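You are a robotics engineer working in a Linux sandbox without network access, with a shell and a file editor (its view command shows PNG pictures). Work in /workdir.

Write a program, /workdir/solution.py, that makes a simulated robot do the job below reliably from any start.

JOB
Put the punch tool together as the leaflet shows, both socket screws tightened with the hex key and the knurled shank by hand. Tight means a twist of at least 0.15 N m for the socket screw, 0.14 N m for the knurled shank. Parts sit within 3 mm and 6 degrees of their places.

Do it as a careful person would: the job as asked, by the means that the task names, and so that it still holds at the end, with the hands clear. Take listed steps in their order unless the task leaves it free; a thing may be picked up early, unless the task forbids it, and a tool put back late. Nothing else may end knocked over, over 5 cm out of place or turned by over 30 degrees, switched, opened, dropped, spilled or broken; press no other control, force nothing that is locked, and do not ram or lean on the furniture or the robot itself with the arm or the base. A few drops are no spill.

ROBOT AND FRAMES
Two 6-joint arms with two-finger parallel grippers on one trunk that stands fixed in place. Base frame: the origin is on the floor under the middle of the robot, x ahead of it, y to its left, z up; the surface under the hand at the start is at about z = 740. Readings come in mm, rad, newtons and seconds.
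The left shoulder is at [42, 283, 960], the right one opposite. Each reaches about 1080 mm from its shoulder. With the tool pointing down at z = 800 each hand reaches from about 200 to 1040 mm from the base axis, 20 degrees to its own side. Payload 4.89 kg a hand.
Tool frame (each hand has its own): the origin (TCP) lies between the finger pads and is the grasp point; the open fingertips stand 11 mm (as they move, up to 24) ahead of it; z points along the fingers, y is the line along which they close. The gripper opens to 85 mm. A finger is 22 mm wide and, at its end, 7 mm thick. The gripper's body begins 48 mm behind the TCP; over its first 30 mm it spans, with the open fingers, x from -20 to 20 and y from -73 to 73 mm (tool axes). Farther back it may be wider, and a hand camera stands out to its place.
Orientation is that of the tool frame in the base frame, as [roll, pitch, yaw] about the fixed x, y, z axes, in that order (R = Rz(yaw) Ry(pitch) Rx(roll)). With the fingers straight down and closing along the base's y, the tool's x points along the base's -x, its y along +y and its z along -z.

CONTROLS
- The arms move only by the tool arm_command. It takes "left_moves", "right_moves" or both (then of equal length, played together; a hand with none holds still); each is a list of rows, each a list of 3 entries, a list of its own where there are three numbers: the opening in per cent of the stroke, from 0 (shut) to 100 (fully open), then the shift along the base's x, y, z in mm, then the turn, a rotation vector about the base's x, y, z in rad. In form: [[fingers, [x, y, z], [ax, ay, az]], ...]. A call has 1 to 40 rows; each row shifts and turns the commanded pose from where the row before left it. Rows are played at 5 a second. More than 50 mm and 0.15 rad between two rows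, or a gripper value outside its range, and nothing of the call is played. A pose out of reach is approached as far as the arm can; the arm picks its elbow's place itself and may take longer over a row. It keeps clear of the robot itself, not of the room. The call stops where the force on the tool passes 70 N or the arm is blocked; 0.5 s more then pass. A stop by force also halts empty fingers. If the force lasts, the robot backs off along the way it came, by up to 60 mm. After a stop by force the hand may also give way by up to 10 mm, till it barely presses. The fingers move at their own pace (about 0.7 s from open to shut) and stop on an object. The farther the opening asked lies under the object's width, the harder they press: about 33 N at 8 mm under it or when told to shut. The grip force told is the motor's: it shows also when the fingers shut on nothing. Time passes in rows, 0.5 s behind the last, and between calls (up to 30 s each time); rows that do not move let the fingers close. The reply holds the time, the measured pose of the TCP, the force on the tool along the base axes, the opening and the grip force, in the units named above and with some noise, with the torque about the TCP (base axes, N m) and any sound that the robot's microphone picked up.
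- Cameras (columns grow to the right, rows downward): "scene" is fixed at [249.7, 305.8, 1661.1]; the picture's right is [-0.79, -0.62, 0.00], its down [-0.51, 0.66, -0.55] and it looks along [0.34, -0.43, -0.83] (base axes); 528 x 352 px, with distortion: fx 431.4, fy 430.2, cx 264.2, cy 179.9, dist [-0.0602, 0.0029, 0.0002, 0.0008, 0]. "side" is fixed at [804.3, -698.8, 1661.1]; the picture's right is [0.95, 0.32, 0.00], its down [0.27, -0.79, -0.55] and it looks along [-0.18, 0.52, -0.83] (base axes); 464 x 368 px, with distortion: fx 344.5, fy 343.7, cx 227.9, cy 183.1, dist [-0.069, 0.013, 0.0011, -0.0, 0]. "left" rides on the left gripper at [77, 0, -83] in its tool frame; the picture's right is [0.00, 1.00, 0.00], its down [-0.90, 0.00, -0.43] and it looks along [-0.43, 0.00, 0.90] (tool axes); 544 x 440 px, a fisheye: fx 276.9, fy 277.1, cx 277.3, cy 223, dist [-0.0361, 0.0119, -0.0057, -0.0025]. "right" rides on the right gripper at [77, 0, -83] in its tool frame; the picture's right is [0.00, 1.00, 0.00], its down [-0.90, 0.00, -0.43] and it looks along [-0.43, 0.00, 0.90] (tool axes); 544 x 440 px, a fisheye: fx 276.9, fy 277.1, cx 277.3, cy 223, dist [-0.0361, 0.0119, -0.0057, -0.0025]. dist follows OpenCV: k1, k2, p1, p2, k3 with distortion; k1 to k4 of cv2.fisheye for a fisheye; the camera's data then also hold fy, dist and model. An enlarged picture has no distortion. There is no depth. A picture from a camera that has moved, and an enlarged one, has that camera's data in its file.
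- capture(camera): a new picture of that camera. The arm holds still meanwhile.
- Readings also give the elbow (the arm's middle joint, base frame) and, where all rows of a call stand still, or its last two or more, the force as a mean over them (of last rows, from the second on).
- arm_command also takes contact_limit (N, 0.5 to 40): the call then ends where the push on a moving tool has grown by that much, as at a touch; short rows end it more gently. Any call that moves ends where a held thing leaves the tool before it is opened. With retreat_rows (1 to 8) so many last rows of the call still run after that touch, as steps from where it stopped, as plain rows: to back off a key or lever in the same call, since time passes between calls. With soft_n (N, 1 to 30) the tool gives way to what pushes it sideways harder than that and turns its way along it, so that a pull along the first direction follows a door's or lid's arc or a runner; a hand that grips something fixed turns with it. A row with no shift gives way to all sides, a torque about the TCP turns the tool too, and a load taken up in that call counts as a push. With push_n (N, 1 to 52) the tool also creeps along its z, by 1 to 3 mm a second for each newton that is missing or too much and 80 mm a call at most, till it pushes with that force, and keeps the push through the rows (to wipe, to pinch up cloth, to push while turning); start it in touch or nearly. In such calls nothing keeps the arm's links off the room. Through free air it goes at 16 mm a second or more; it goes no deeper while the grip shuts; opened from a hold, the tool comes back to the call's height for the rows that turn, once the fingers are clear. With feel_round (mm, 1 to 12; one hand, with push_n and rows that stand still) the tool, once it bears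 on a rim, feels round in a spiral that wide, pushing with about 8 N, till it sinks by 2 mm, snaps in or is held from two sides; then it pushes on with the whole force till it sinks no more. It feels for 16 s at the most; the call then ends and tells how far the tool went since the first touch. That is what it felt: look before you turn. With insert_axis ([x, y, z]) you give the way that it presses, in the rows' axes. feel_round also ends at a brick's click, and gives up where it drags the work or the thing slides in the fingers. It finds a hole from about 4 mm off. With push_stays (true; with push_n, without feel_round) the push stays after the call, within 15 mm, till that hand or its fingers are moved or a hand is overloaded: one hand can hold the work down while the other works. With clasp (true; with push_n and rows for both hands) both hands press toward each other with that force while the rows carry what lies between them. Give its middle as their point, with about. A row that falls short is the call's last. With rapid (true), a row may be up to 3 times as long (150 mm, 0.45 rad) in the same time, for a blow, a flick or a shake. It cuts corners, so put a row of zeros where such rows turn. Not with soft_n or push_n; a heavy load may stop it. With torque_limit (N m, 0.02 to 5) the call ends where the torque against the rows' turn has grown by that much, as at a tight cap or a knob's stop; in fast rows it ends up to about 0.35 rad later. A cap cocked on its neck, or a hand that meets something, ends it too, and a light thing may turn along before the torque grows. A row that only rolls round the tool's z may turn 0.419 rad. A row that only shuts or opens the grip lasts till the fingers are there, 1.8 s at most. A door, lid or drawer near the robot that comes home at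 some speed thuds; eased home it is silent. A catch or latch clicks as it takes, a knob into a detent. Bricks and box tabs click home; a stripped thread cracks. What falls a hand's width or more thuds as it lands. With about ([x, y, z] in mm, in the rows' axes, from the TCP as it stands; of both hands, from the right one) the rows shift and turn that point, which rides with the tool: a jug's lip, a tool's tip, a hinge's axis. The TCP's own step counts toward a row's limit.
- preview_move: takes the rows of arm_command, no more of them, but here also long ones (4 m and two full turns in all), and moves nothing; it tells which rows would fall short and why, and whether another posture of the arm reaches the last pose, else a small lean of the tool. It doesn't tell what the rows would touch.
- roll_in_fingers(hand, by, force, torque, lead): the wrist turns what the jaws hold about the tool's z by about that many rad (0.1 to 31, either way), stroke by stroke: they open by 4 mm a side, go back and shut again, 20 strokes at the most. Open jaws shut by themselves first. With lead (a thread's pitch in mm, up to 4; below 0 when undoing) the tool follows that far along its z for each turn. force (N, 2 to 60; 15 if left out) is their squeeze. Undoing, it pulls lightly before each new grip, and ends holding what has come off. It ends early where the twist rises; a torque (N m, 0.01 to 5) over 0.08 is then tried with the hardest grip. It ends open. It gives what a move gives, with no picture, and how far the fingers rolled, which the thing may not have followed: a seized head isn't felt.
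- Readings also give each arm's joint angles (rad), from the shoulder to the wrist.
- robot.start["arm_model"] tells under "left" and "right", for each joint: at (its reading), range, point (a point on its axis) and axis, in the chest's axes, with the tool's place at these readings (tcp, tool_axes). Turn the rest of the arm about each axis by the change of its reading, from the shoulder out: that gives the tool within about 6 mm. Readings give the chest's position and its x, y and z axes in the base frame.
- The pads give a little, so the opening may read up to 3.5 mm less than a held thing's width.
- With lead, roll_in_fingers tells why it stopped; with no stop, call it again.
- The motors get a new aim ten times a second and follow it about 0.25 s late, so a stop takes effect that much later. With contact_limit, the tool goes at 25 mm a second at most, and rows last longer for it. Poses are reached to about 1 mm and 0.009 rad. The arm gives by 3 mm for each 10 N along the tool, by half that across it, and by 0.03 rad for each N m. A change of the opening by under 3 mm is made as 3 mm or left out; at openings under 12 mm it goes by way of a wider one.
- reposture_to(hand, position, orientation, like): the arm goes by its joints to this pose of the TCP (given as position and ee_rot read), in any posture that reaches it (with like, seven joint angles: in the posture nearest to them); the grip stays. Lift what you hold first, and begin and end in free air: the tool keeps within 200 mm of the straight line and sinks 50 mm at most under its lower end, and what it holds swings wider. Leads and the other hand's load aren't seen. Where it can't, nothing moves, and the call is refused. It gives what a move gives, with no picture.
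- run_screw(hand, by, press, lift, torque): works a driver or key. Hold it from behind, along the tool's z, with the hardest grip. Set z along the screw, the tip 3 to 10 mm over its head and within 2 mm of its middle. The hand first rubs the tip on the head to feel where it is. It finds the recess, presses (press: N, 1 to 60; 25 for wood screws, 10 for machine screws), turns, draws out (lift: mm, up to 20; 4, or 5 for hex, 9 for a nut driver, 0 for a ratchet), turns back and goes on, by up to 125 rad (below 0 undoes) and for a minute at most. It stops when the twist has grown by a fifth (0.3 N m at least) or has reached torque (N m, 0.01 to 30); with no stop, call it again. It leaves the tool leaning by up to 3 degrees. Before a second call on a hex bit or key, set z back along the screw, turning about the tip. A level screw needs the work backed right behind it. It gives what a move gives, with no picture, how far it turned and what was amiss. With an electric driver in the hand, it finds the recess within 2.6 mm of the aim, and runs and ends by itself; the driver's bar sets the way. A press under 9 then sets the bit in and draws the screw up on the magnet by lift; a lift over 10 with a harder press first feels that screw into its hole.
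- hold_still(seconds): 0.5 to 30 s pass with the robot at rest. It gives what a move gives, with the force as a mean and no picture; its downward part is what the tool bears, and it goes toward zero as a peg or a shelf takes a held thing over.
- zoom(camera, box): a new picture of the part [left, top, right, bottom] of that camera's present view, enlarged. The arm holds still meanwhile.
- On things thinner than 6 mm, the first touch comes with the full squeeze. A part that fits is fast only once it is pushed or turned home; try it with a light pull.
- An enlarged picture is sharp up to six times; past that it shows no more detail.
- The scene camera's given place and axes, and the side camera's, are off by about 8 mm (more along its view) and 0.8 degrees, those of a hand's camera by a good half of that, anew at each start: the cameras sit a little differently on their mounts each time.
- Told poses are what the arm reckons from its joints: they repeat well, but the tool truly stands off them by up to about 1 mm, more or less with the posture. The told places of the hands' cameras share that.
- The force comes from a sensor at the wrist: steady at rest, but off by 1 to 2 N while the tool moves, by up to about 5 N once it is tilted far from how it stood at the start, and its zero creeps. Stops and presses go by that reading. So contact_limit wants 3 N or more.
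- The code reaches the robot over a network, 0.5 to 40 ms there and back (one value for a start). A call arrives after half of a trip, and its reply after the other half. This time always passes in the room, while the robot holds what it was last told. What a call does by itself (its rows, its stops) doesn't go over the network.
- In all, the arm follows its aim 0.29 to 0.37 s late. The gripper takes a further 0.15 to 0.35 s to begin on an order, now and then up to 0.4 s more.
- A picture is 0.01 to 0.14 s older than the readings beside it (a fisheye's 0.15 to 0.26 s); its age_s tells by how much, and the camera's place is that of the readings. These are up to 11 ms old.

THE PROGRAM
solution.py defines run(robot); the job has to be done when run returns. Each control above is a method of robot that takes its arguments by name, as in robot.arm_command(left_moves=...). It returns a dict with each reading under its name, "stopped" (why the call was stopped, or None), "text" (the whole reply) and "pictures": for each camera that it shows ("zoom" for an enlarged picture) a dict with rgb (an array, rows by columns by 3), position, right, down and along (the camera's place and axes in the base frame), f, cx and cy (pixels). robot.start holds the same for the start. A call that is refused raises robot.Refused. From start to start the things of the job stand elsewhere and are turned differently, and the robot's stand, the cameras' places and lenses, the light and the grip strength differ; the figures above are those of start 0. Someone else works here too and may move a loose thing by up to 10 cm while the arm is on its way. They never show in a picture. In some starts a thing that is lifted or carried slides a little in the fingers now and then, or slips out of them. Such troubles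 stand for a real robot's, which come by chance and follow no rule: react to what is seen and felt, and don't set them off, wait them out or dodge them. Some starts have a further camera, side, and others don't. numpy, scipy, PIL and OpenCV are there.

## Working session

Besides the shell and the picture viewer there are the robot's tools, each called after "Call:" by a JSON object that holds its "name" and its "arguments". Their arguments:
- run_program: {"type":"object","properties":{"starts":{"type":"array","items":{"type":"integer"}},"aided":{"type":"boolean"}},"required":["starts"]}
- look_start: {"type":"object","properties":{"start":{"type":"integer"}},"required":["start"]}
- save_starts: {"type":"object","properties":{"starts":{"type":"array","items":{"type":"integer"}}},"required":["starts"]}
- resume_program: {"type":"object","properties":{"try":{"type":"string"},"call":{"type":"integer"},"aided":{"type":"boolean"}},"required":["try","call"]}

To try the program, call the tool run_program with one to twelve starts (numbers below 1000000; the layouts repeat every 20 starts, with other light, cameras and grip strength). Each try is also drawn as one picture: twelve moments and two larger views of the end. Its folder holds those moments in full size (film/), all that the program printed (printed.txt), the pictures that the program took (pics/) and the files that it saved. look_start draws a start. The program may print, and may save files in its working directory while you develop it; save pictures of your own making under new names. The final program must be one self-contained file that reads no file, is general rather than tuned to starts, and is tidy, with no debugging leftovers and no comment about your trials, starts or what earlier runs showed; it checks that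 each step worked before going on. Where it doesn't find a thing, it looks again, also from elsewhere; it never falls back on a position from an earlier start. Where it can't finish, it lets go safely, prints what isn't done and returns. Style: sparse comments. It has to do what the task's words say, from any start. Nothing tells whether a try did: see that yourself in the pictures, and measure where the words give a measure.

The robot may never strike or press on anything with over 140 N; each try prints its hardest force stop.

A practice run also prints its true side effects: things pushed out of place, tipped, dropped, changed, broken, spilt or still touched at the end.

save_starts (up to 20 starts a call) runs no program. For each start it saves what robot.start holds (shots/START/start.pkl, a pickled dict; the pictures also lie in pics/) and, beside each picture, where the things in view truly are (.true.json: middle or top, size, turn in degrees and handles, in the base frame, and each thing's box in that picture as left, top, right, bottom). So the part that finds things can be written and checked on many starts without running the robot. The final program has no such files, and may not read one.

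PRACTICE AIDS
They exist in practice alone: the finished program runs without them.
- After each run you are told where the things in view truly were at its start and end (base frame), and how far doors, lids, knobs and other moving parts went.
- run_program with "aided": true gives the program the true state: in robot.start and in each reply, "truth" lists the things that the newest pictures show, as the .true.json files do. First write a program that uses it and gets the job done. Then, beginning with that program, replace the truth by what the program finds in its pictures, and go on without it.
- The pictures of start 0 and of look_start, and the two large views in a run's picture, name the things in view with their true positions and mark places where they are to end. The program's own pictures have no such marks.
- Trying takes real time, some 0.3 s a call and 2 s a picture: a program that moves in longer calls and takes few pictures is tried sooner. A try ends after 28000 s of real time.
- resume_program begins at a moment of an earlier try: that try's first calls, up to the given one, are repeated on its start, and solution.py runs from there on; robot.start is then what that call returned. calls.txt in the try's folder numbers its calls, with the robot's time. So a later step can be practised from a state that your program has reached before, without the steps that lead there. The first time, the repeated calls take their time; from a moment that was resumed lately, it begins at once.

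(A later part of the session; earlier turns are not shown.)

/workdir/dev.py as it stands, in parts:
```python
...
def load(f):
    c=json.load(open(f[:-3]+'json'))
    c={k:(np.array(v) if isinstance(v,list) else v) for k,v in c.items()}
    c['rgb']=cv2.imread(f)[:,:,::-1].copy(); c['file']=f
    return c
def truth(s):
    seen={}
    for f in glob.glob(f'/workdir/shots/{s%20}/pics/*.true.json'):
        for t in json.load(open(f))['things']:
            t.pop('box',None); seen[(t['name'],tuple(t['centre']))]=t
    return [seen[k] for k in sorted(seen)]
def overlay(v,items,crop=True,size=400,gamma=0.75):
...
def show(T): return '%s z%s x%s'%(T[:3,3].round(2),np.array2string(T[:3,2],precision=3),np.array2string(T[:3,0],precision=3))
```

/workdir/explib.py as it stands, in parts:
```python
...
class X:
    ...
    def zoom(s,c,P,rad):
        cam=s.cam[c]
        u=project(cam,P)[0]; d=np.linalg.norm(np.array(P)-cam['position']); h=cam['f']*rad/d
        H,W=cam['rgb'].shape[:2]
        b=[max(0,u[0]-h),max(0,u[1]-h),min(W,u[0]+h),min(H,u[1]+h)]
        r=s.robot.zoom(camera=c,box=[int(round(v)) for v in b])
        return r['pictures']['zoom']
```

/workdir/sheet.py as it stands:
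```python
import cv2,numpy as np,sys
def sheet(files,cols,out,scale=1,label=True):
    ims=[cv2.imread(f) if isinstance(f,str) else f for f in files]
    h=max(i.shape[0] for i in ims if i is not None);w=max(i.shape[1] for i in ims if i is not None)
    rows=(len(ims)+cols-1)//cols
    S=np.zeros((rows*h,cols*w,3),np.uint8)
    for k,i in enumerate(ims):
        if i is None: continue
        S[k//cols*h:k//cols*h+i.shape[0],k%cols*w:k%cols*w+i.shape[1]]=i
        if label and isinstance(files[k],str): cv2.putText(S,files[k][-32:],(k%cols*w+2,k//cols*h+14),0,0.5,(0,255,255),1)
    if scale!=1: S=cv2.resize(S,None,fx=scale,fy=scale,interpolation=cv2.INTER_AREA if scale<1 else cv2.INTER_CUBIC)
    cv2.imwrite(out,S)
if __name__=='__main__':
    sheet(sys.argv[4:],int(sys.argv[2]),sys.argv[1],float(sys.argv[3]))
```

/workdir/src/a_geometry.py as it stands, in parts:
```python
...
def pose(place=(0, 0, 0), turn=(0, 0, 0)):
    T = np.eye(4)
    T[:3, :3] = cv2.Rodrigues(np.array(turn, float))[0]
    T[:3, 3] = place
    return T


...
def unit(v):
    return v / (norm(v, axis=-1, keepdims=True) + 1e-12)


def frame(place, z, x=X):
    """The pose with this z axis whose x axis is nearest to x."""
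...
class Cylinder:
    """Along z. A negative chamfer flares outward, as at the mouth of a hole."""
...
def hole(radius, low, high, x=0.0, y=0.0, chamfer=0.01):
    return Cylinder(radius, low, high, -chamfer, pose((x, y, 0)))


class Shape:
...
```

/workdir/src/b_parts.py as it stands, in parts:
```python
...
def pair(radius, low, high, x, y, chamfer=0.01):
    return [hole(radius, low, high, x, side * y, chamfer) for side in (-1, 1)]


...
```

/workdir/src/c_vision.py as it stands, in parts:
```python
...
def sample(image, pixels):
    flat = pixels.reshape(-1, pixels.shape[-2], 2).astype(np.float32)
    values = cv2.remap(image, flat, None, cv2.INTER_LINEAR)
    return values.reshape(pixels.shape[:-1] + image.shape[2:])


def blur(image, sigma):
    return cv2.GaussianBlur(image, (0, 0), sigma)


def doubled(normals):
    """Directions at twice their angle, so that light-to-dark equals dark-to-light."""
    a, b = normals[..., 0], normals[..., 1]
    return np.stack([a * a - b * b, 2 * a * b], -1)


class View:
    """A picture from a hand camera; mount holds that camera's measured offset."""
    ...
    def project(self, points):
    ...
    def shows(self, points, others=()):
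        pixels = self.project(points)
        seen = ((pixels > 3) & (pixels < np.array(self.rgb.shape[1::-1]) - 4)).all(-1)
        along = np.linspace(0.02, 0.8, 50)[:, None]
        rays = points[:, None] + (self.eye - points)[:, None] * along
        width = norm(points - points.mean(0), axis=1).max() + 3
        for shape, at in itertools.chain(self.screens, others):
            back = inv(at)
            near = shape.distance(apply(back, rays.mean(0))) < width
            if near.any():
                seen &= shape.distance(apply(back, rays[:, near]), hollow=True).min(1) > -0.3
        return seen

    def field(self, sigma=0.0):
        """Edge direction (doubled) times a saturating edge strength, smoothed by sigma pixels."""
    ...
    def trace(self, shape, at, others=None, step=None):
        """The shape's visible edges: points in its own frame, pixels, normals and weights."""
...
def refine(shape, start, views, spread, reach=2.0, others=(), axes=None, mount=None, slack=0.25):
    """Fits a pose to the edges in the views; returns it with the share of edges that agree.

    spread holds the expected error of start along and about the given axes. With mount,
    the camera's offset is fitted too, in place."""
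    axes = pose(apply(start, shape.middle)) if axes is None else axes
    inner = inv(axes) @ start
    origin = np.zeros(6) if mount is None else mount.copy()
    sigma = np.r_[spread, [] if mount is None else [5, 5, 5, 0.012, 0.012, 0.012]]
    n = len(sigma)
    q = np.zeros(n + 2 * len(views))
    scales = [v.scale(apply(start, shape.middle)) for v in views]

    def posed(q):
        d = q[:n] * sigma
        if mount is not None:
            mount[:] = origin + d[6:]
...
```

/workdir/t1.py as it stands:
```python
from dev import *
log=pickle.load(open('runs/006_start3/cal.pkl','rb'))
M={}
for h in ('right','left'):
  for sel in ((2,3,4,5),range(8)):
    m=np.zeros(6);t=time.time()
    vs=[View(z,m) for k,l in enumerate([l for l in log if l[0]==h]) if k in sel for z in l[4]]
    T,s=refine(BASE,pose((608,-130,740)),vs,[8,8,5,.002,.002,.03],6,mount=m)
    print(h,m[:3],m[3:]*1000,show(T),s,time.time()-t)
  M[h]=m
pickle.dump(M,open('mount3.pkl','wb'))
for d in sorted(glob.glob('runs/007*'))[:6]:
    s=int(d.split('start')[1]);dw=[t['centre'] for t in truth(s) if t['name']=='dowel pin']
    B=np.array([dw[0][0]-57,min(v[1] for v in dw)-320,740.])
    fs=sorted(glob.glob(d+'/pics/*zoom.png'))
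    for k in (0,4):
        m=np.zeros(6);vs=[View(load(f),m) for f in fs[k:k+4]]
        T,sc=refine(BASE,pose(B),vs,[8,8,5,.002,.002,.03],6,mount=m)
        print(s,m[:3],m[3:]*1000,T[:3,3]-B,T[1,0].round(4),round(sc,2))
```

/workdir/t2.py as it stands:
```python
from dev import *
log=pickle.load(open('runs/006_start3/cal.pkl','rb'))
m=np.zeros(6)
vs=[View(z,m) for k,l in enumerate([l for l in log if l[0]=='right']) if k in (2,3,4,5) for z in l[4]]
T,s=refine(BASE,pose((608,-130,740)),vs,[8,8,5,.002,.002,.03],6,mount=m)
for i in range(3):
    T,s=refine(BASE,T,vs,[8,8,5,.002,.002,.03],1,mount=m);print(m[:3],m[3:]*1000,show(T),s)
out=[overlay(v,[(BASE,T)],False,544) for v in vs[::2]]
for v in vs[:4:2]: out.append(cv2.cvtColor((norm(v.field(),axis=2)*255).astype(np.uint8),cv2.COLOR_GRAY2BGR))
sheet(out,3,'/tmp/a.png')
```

View /tmp/a.png

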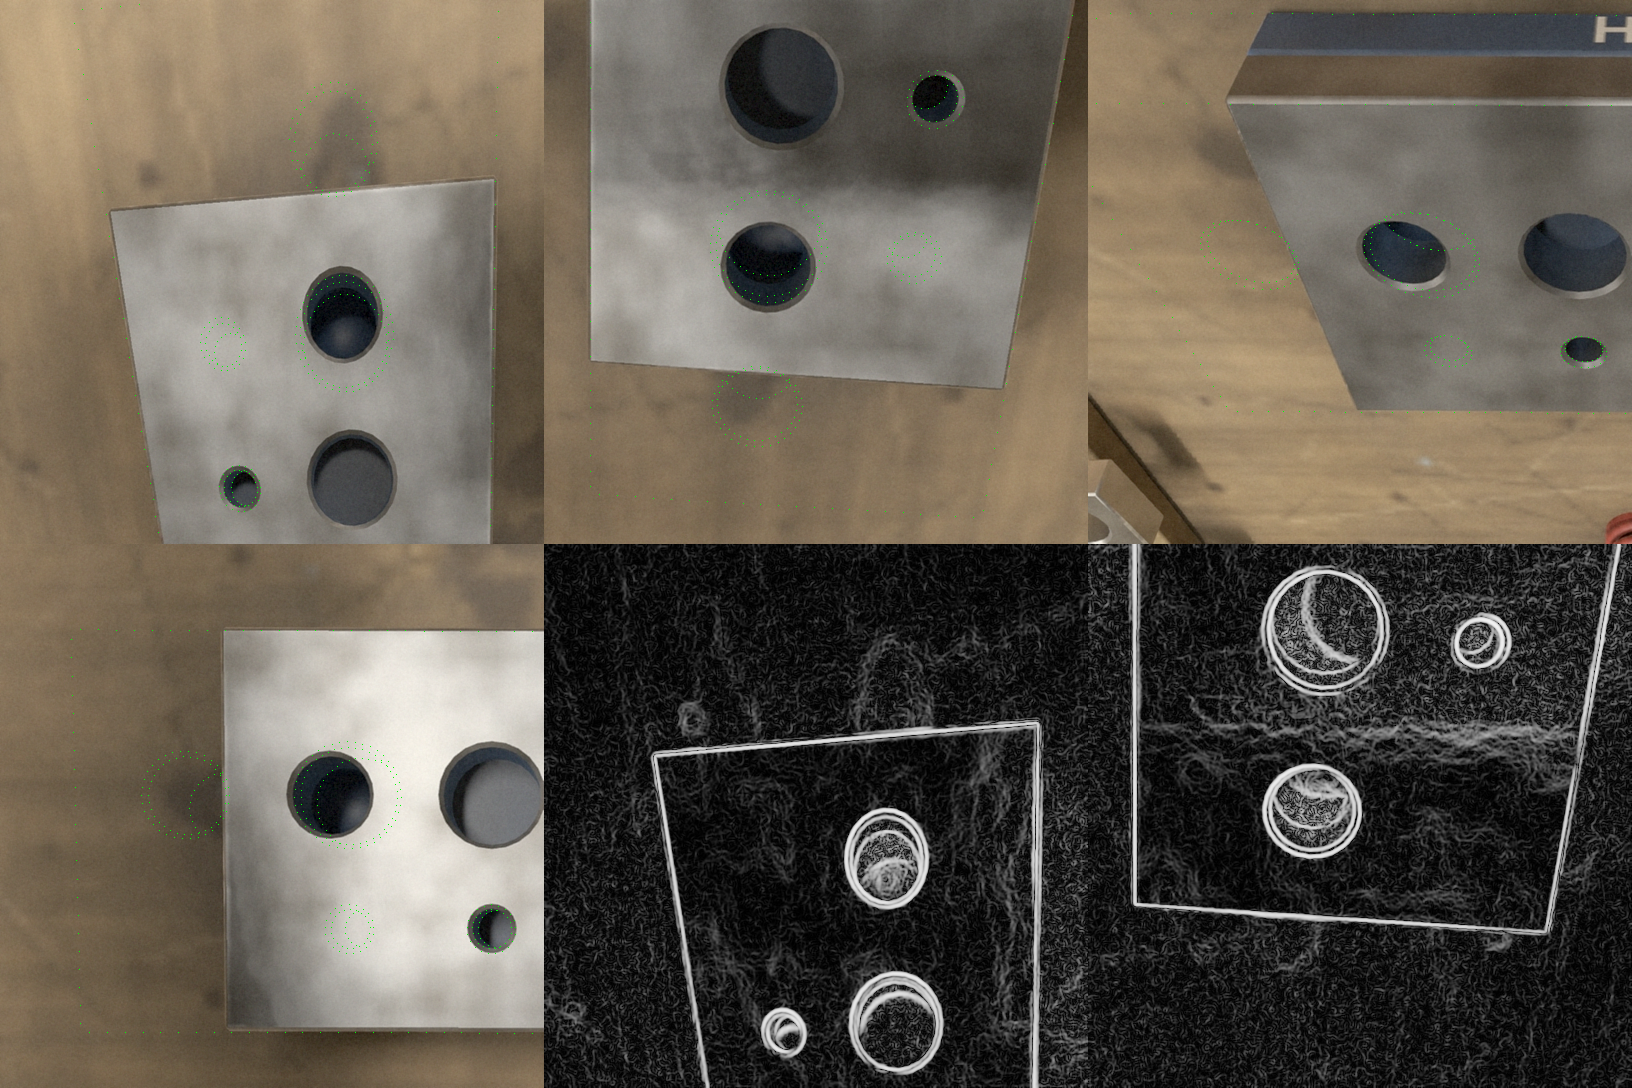

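```bash
cd /workdir; sed -i 's/608,-130/608,-100/; s/-320,740/-290,740/' t1.py t2.py; python3 t1.py
```

```text
right [-0.61 -0.39  3.83] [ 5.38 -3.25 -3.15] [607.78 -99.92 739.94] z[0.002 0.    1.   ] x[ 1.    -0.002 -0.002] 0.6207457548099756 0.6765820980072021
right [-0.81 -0.29  3.82] [ 5.51 -2.86 -0.83] [607.8  -99.97 739.9 ] z[ 0.003 -0.     1.   ] x[ 1.    -0.004 -0.003] 0.6035879561675508 1.3252501487731934
left [ 0.96 -0.61  3.04] [-2.19 -7.26 -8.65] [605.94 -99.26 739.55] z[0.002 0.    1.   ] x[ 1.    -0.001 -0.002] 0.6423040069117948 0.6838257312774658
left [ 0.87 -0.66  3.03] [-2.75 -7.27 -7.18] [605.94 -99.25 739.51] z[ 0.003 -0.     1.   ] x[ 1.    -0.002 -0.003] 0.6153879643672386 1.3836662769317627
20 [-3.45 -1.04  4.98] [-8.79 -7.92 -9.78] [-0.16 -0.07  0.14] -0.0053 0.56
20 [2.83 0.4  6.79] [-17.13  -4.43  -2.68] [-1.59 -0.77  0.19] -0.0063 0.55
22 [ 2.66 -1.83  0.81] [-2.05 -1.07  3.87] [-0.44 -0.69  0.38] -0.0027 0.52
22 [ 1.57  2.07 -2.41] [-15.01  -5.01   2.36] [ 0.47 -1.65 -0.11] -0.0027 0.55
25 [ 1.8  -2.54  2.93] [-4.61 -7.12 -2.99] [-0.66 -0.72 -0.29] -0.0056 0.55
25 [-0.92 -7.32  1.12] [-1.94 -0.65 -0.94] [ 0.97 -1.29  0.51] -0.0018 0.56
26 [ 1.4   0.8  -7.81] [-3.09 -6.54 -0.59] [-0.83 -0.72 -0.14] 0.0018 0.52
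26 [-0.11  0.53 -2.41] [-2.91  1.57 -2.61] [-0.87 -2.52 -0.33] -0.0036 0.57
27 [ 5.44 -6.42 -4.13] [-4.73 -1.65  0.72] [-0.36 -0.64  0.07] -0.0041 0.55
27 [  0.24  -4.76 -12.17] [ -4.76  -4.02 -13.11] [ 0.95 -0.26 -0.64] -0.0069 0.58
28 [-0.89  0.49  0.1 ] [-2.16 -0.41 -3.79] [-0.62 -0.12 -0.11] -0.0089 0.55
28 [ 4.77 -3.51 -2.72] [ 2.15 -5.31  1.49] [-0.66 -1.1  -0.57] -0.0047 0.57
```

```bash
cd /workdir; cat >> dev.py <<'E'
def raw_score(s,T,vs):
    a=b=0
    for v in vs:
        l,u,n,w=v.trace(s,T,())
        a+=w@(sample(v.field(1),u)*doubled(n)).sum(-1);b+=w.sum()
    return a/b
def dims(make,d0,T,vs,spread,reach=4,rng=(2,.8,.4)):
    d=np.array(d0,float)
    T,s=refine(make(*d),T,vs,spread,reach)
    for r in rng:
        for i in range(len(d)):
            c=[d+np.eye(len(d))[i]*e for e in np.linspace(-r,r,17) if d[i]+e>0.01 or d0[i]<=0]
            d=max(c,key=lambda e:raw_score(make(*e),T,vs))
        T,s=refine(make(*d),T,vs,spread,r)
    print(make(*d).name,d,show(T),round(s,2))
    return make(*d),T
E
cat > t2.py <<'E'
from dev import *
M=pickle.load(open('mount3.pkl','rb'))
def V(h,*ks): return [View(load('runs/004_start3/pics/%03d_zoom.png'%k),M[h]) for k in ks]
out=[];S=[5,5,.2,.002,.002,.05]
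def do(make,d,T,vs,spread=S,**k):
    s,T=dims(make,d,T,vs,spread,**k);out.append(overlay(vs[0],[(s,T)]))
R=np.radians
do(lambda r,c,b:Shape('button',[Cylinder(r,0,24,c)],[hole(b,0,24)]),[10,1,4.7],pose((419,-206,740)),V('right',15),rng=(.5,.3))
do(lambda r,b:Shape('spring',[Cylinder(r,0,41)],[hole(b,0,41)]),[13,8.8],pose((441,-321,740)),V('right',16),rng=(.5,.3))
do(lambda f,h,r,b:Shape('bush',[Cylinder(f,0,h,.5),Cylinder(r,h-1,24,.5)],[hole(b,0,24,chamfer=.5)]),[14,3,11,8.3],pose((595,-510,740)),V('right',34,29),rng=(1,.5,.3))
do(lambda a,b,r,r2,r3:Shape('strip',[Box((-27,-62,13),(27,62,19)),Box((1,-62,0),(27,62,13))],pair(r,13,19,a,48)+pair(r2,0,19,b,48)+pair(r3,0,19,b,18)),[-14,14,4.5,4.5,4.5],pose((485,-54,740),Z*R(208)),V('right',11,4))
do(lambda r,r2,c:Shape('bar',[Box((-15,-100,0),(15,100,12))],pair(r,0,12,0,82,c)+pair(r2,0,12,0,48,c)),[11.3,4.3,1],pose((702,-381,760),Z*R(3)),V('right',27),rng=(.8,.3))
do(lambda r,h,s:Shape('head',[Box((-15,-100,0),(15,100,h)),Cylinder(s,h-1,19,1)],pair(r,0,h,0,82)),[8.5,8,5],pose((762,-380,760)),V('right',27,28))
do(lambda r,h:Shape('punch',[Cylinder(r,0,h),Cylinder(7,h,50,.5)]),[4,43],pose((731,24,740)),V('left',47,40))
do(lambda r,h:Shape('screw',[Cylinder(r,0,h),Cylinder(6.5,h,35,.5)],[hole(3.2,31,35)]),[4,27],pose((713,91,754)),V('left',46,40),[3,3,.3,.1,.1,.01])
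do(lambda a,b,h,c,d,e,r,r2:Shape('rack',[Box((-a,-b,0),(a,b,h)),Box((-c,-d,0),(c,d,e))],[hole(r,14,h,x,y) for x in(-25,25) for y in(-75,-25,25,75) if min(x,y)<0]+[hole(r2,14,h,25,y) for y in(25,75)]),[45,100,34,45,112,12,5,9],pose((689,165,740)),V('left',40,41,42,46,47,48,53),rng=(6,3,1))
sheet(out,4,'/tmp/a.png')
E
python3 t2.py
```

```text
button [10.    1.04  4.45] [ 418.64 -206.13  739.99] z[ 0. -0.  1.] x[ 1. -0. -0.] 0.57
spring [12.78  8.74] [ 440.19 -321.19  739.76] z[0. 0. 1.] x[ 1. -0. -0.] 0.71
bush [14.07  4.4  10.88  8.18] [ 595.3  -509.4   740.18] z[-0.001  0.     1.   ] x[1.    0.    0.001] 0.62
strip [-12.75  15.25   5.05   4.3    4.2 ] [484.87 -53.45 739.46] z[-0.001  0.002  1.   ] x[-0.884 -0.467  0.   ] 0.57
bar [11.14  4.6   0.9 ] [ 701.86 -381.02  759.77] z[-0.  0.  1.] x[0.999 0.053 0.   ] 0.54
head [8.7 7.2 4.8] [ 762.08 -380.36  759.65] z[0.001 0.001 1.   ] x[ 1.    -0.005 -0.001] 0.62
punch [ 4.05 42.2 ] [729.48  24.39 740.03] z[ 0.001 -0.001  1.   ] x[ 1.     0.    -0.001] 0.57
screw [ 3.85 27.05] [712.72  90.37 754.64] z[0.094 0.043 0.995] x[ 0.996 -0.001 -0.094] 0.5
rack [ 44.5   99.5   33.12  44.12 117.5   13.     5.12   4.88] [687.82 164.88 738.86] z[-0.01   0.001  1.   ] x[ 1.    -0.002  0.01 ] 0.5
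```

View /tmp/a.png

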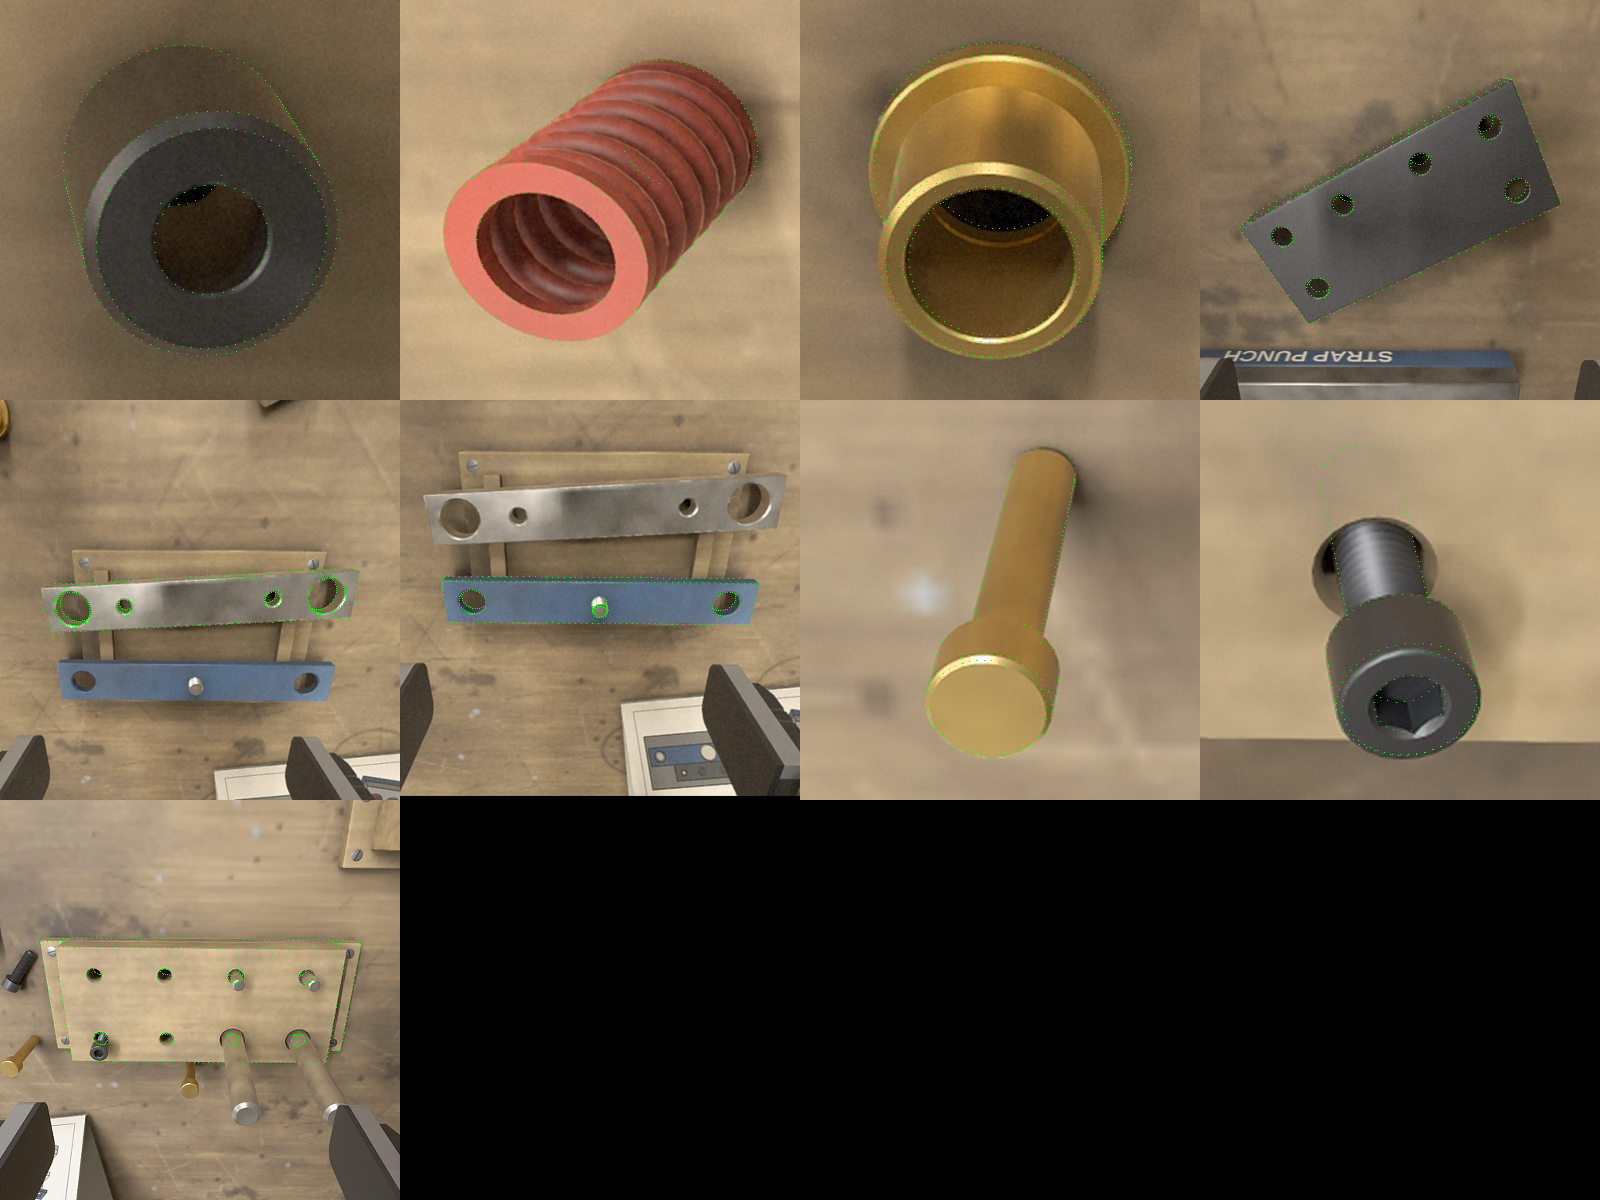

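```bash
cd /workdir; cat > src/b_parts.py <<'E'


# ---------------------------------------------------------------- the parts

def pair(radius, low, high, x, y, chamfer=0.01):
    return [hole(radius, low, high, x, side * y, chamfer) for side in (-1, 1)]


BASE = Shape('base', [Box((-42, -105, 0), (42, 105, 28))],
             pair(8.15, 6, 28, -8, 82, 1) + pair(10.15, 14, 28, -8, 48, 1)
             + pair(4.15, 14, 28, 20, 48, 1) + pair(4.15, 14, 28, 20, 18, 1), 'grey')
DOWEL = Shape('dowel pin', [Cylinder(4, 0, 38, 1)], colour='steel')
BUTTON = Shape('die button', [Cylinder(10, 0, 24, 1)], [hole(4.5, 0, 24)], 'black')
STRIPPER = Shape('stripper plate', [Box((-27, -62, 13), (27, 62, 19)), Box((3, -62, 0), (27, 62, 13))],
                 pair(5, 13, 19, -13, 48) + pair(4.3, 0, 19, 15, 48) + pair(4.3, 0, 19, 15, 18), 'black')
SCREW = Shape('socket screw', [Cylinder(3.9, 0, 27, 0.3), Cylinder(6.5, 27, 35, 0.3)], [hole(3.2, 31, 35)], 'black')
PILLAR = Shape('guide pillar', [Cylinder(8, 0, 110, 2)], colour='steel')
SPRING = Shape('die spring', [Cylinder(12.8, 0, 41)], [hole(8.75, 0, 41)], 'red')
BUSH = Shape('guide bush', [Cylinder(14, 0, 4, 0.5), Cylinder(11, 3, 24, 0.5)], [hole(8.2, 0, 24, chamfer=0.5)], 'gold')
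BAR = Shape('punch bar', [Box((-15, -100, 0), (15, 100, 12))],
            pair(11.2, 0, 12, 0, 82, 1) + pair(4.5, 0, 12, 0, 48, 1), 'steel')
PUNCH = Shape('round punch', [Cylinder(4, 0, 42), Cylinder(7, 42, 50, 0.5)], colour='gold')
HEAD = Shape('head plate', [Box((-15, -100, 0), (15, 100, 7)), Cylinder(4.9, 6, 19, 1)], pair(8.7, 0, 7, 0, 82), 'blue')
SHANK = Shape('knurled shank', [Cylinder(13, 0, 34, 1.5)], colour='steel')
RACK = Shape('rack', [Box((-45, -100, 0), (45, 100, 32)), Box((-45, -118, 0), (45, 118, 12))],
             [hole(5.2, 14, 32, x, y) for x in (-25, 25) for y in (-75, -25, 25, 75) if min(x, y) < 0]
             + [hole(9.2, 14, 32, 25, y) for y in (25, 75)])


def fingertip(opening):
    """How far the fingertips stand ahead of the TCP."""
    return np.sqrt(57 ** 2 - (opening / 2 - 5) ** 2) - 32.8


def gripper(opening):
    h, t = opening / 2, fingertip(opening)
    finger = [((-11, h, t - 38), (11, h + 7, t)), ((-7.5, h + 7, t - 40), (7.5, h + 13, t - 6)),
              ((-15, h, t - 46), (15, h + 20, t - 38)), ((-16, h - 2, t - 60), (16, h + 33, t - 46)),
              ((-20, 0.6 * h, t - 76), (20, min(76, h + 46), t - 60)),
              ((-20, 0, -103), (20, min(76, h + 63), min(-50, t - 74)))]
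    solids = [Box(low, high, pose(turn=Z * side)) for side in (0, PI) for low, high in finger]
    return Shape('gripper', solids + [Box((-20, -30, -70), (20, 30, -48)), Cylinder(39, -215, -103),
                                      Box((-58, -17, -126), (-33, 17, -86)), Box((62, -18, -122), (92, 18, -85)),
                                      Box((36, -18, -130), (101, 18, -102))])
E
python3 - <<'E'
import re
s=open('/workdir/src/c_vision.py').read()
s=s.replace("""        along = np.linspace(0.02, 0.8, 50)[:, None]
        rays = points[:, None] + (self.eye - points)[:, None] * along
""","""        along = 1 + np.linspace(0, 1, 60)[:, None] ** 1.3 * (norm(self.eye - points, axis=1)[:, None, None] - 45)
        rays = points[:, None] + unit(self.eye - points)[:, None] * along
""").replace("[5, 5, 5, 0.012","[4, 4, 7, 0.012")
open('/workdir/src/c_vision.py','w').write(s)
E
cat >> dev.py <<'E'
def tool_of(c):
    T=pose(c['position']);T[:3,:3]=np.c_[c['right'],c['down'],c['along']]
    return T@inv(frame((76.5,0,-83),(-.43,0,.903),Y))
def survey_views(s):
    d=f'/workdir/runs/007_start{s}';dw=[t['centre'] for t in truth(s) if t['name']=='dowel pin']
    B=np.array([dw[0][0]-57,min(v[1] for v in dw)-290,740.])
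    fs=sorted(glob.glob(d+'/pics/*zoom.png'));M={}
    for k,h in ((0,'right'),(4,'left')):
        m=np.zeros(6);refine(BASE,pose(B),[View(load(f),m) for f in fs[k:k+4]],[8,8,5,.002,.002,.03],6,mount=m);M[h]=m
    vs=[]
    for f in [f for f in sorted(glob.glob(d+'/pics/*.png')) if '000_' not in f][:12]:
        c=load(f);vs.append(View(c,M['left' if 'left' in f else 'right'],[(gripper(85),tool_of(c))]))
    return vs,B
E
cat > t3.py <<'E'
from dev import *
out=[]
for s,k in ((22,10),(26,3),(31,7),(39,10)):
    vs,B=survey_views(s)
    v=vs[k];p=v.eye
    G=np.stack(np.meshgrid(np.arange(-170,230)+p[0],np.arange(-240,240)+p[1],[745],indexing='ij'),-1)[:,:,0]
    im=sample(v.rgb,v.project(G)).astype(np.float32)
    L=np.log(blur(im,.8)+5)
    F=np.dstack([L.mean(2),L[...,0]-L[...,1],L[...,1]-L[...,2]])
    med=np.median(F.reshape(-1,3),0);print(s,med)
    F-=med
    out+=[im[:,:,::-1].astype(np.uint8)]+[cv2.applyColorMap(np.clip(128+F[...,i]*128/r,0,255).astype(np.uint8),cv2.COLORMAP_TURBO) for i,r in enumerate((1.5,.5,.8))]
sheet(out,4,'/tmp/a.png',0.9)
E
python3 t3.py
```

```text
22 [4.69 0.14 0.28]
26 [4.53 0.12 0.21]
31 [4.88 0.15 0.27]
39 [4.7  0.16 0.27]
```

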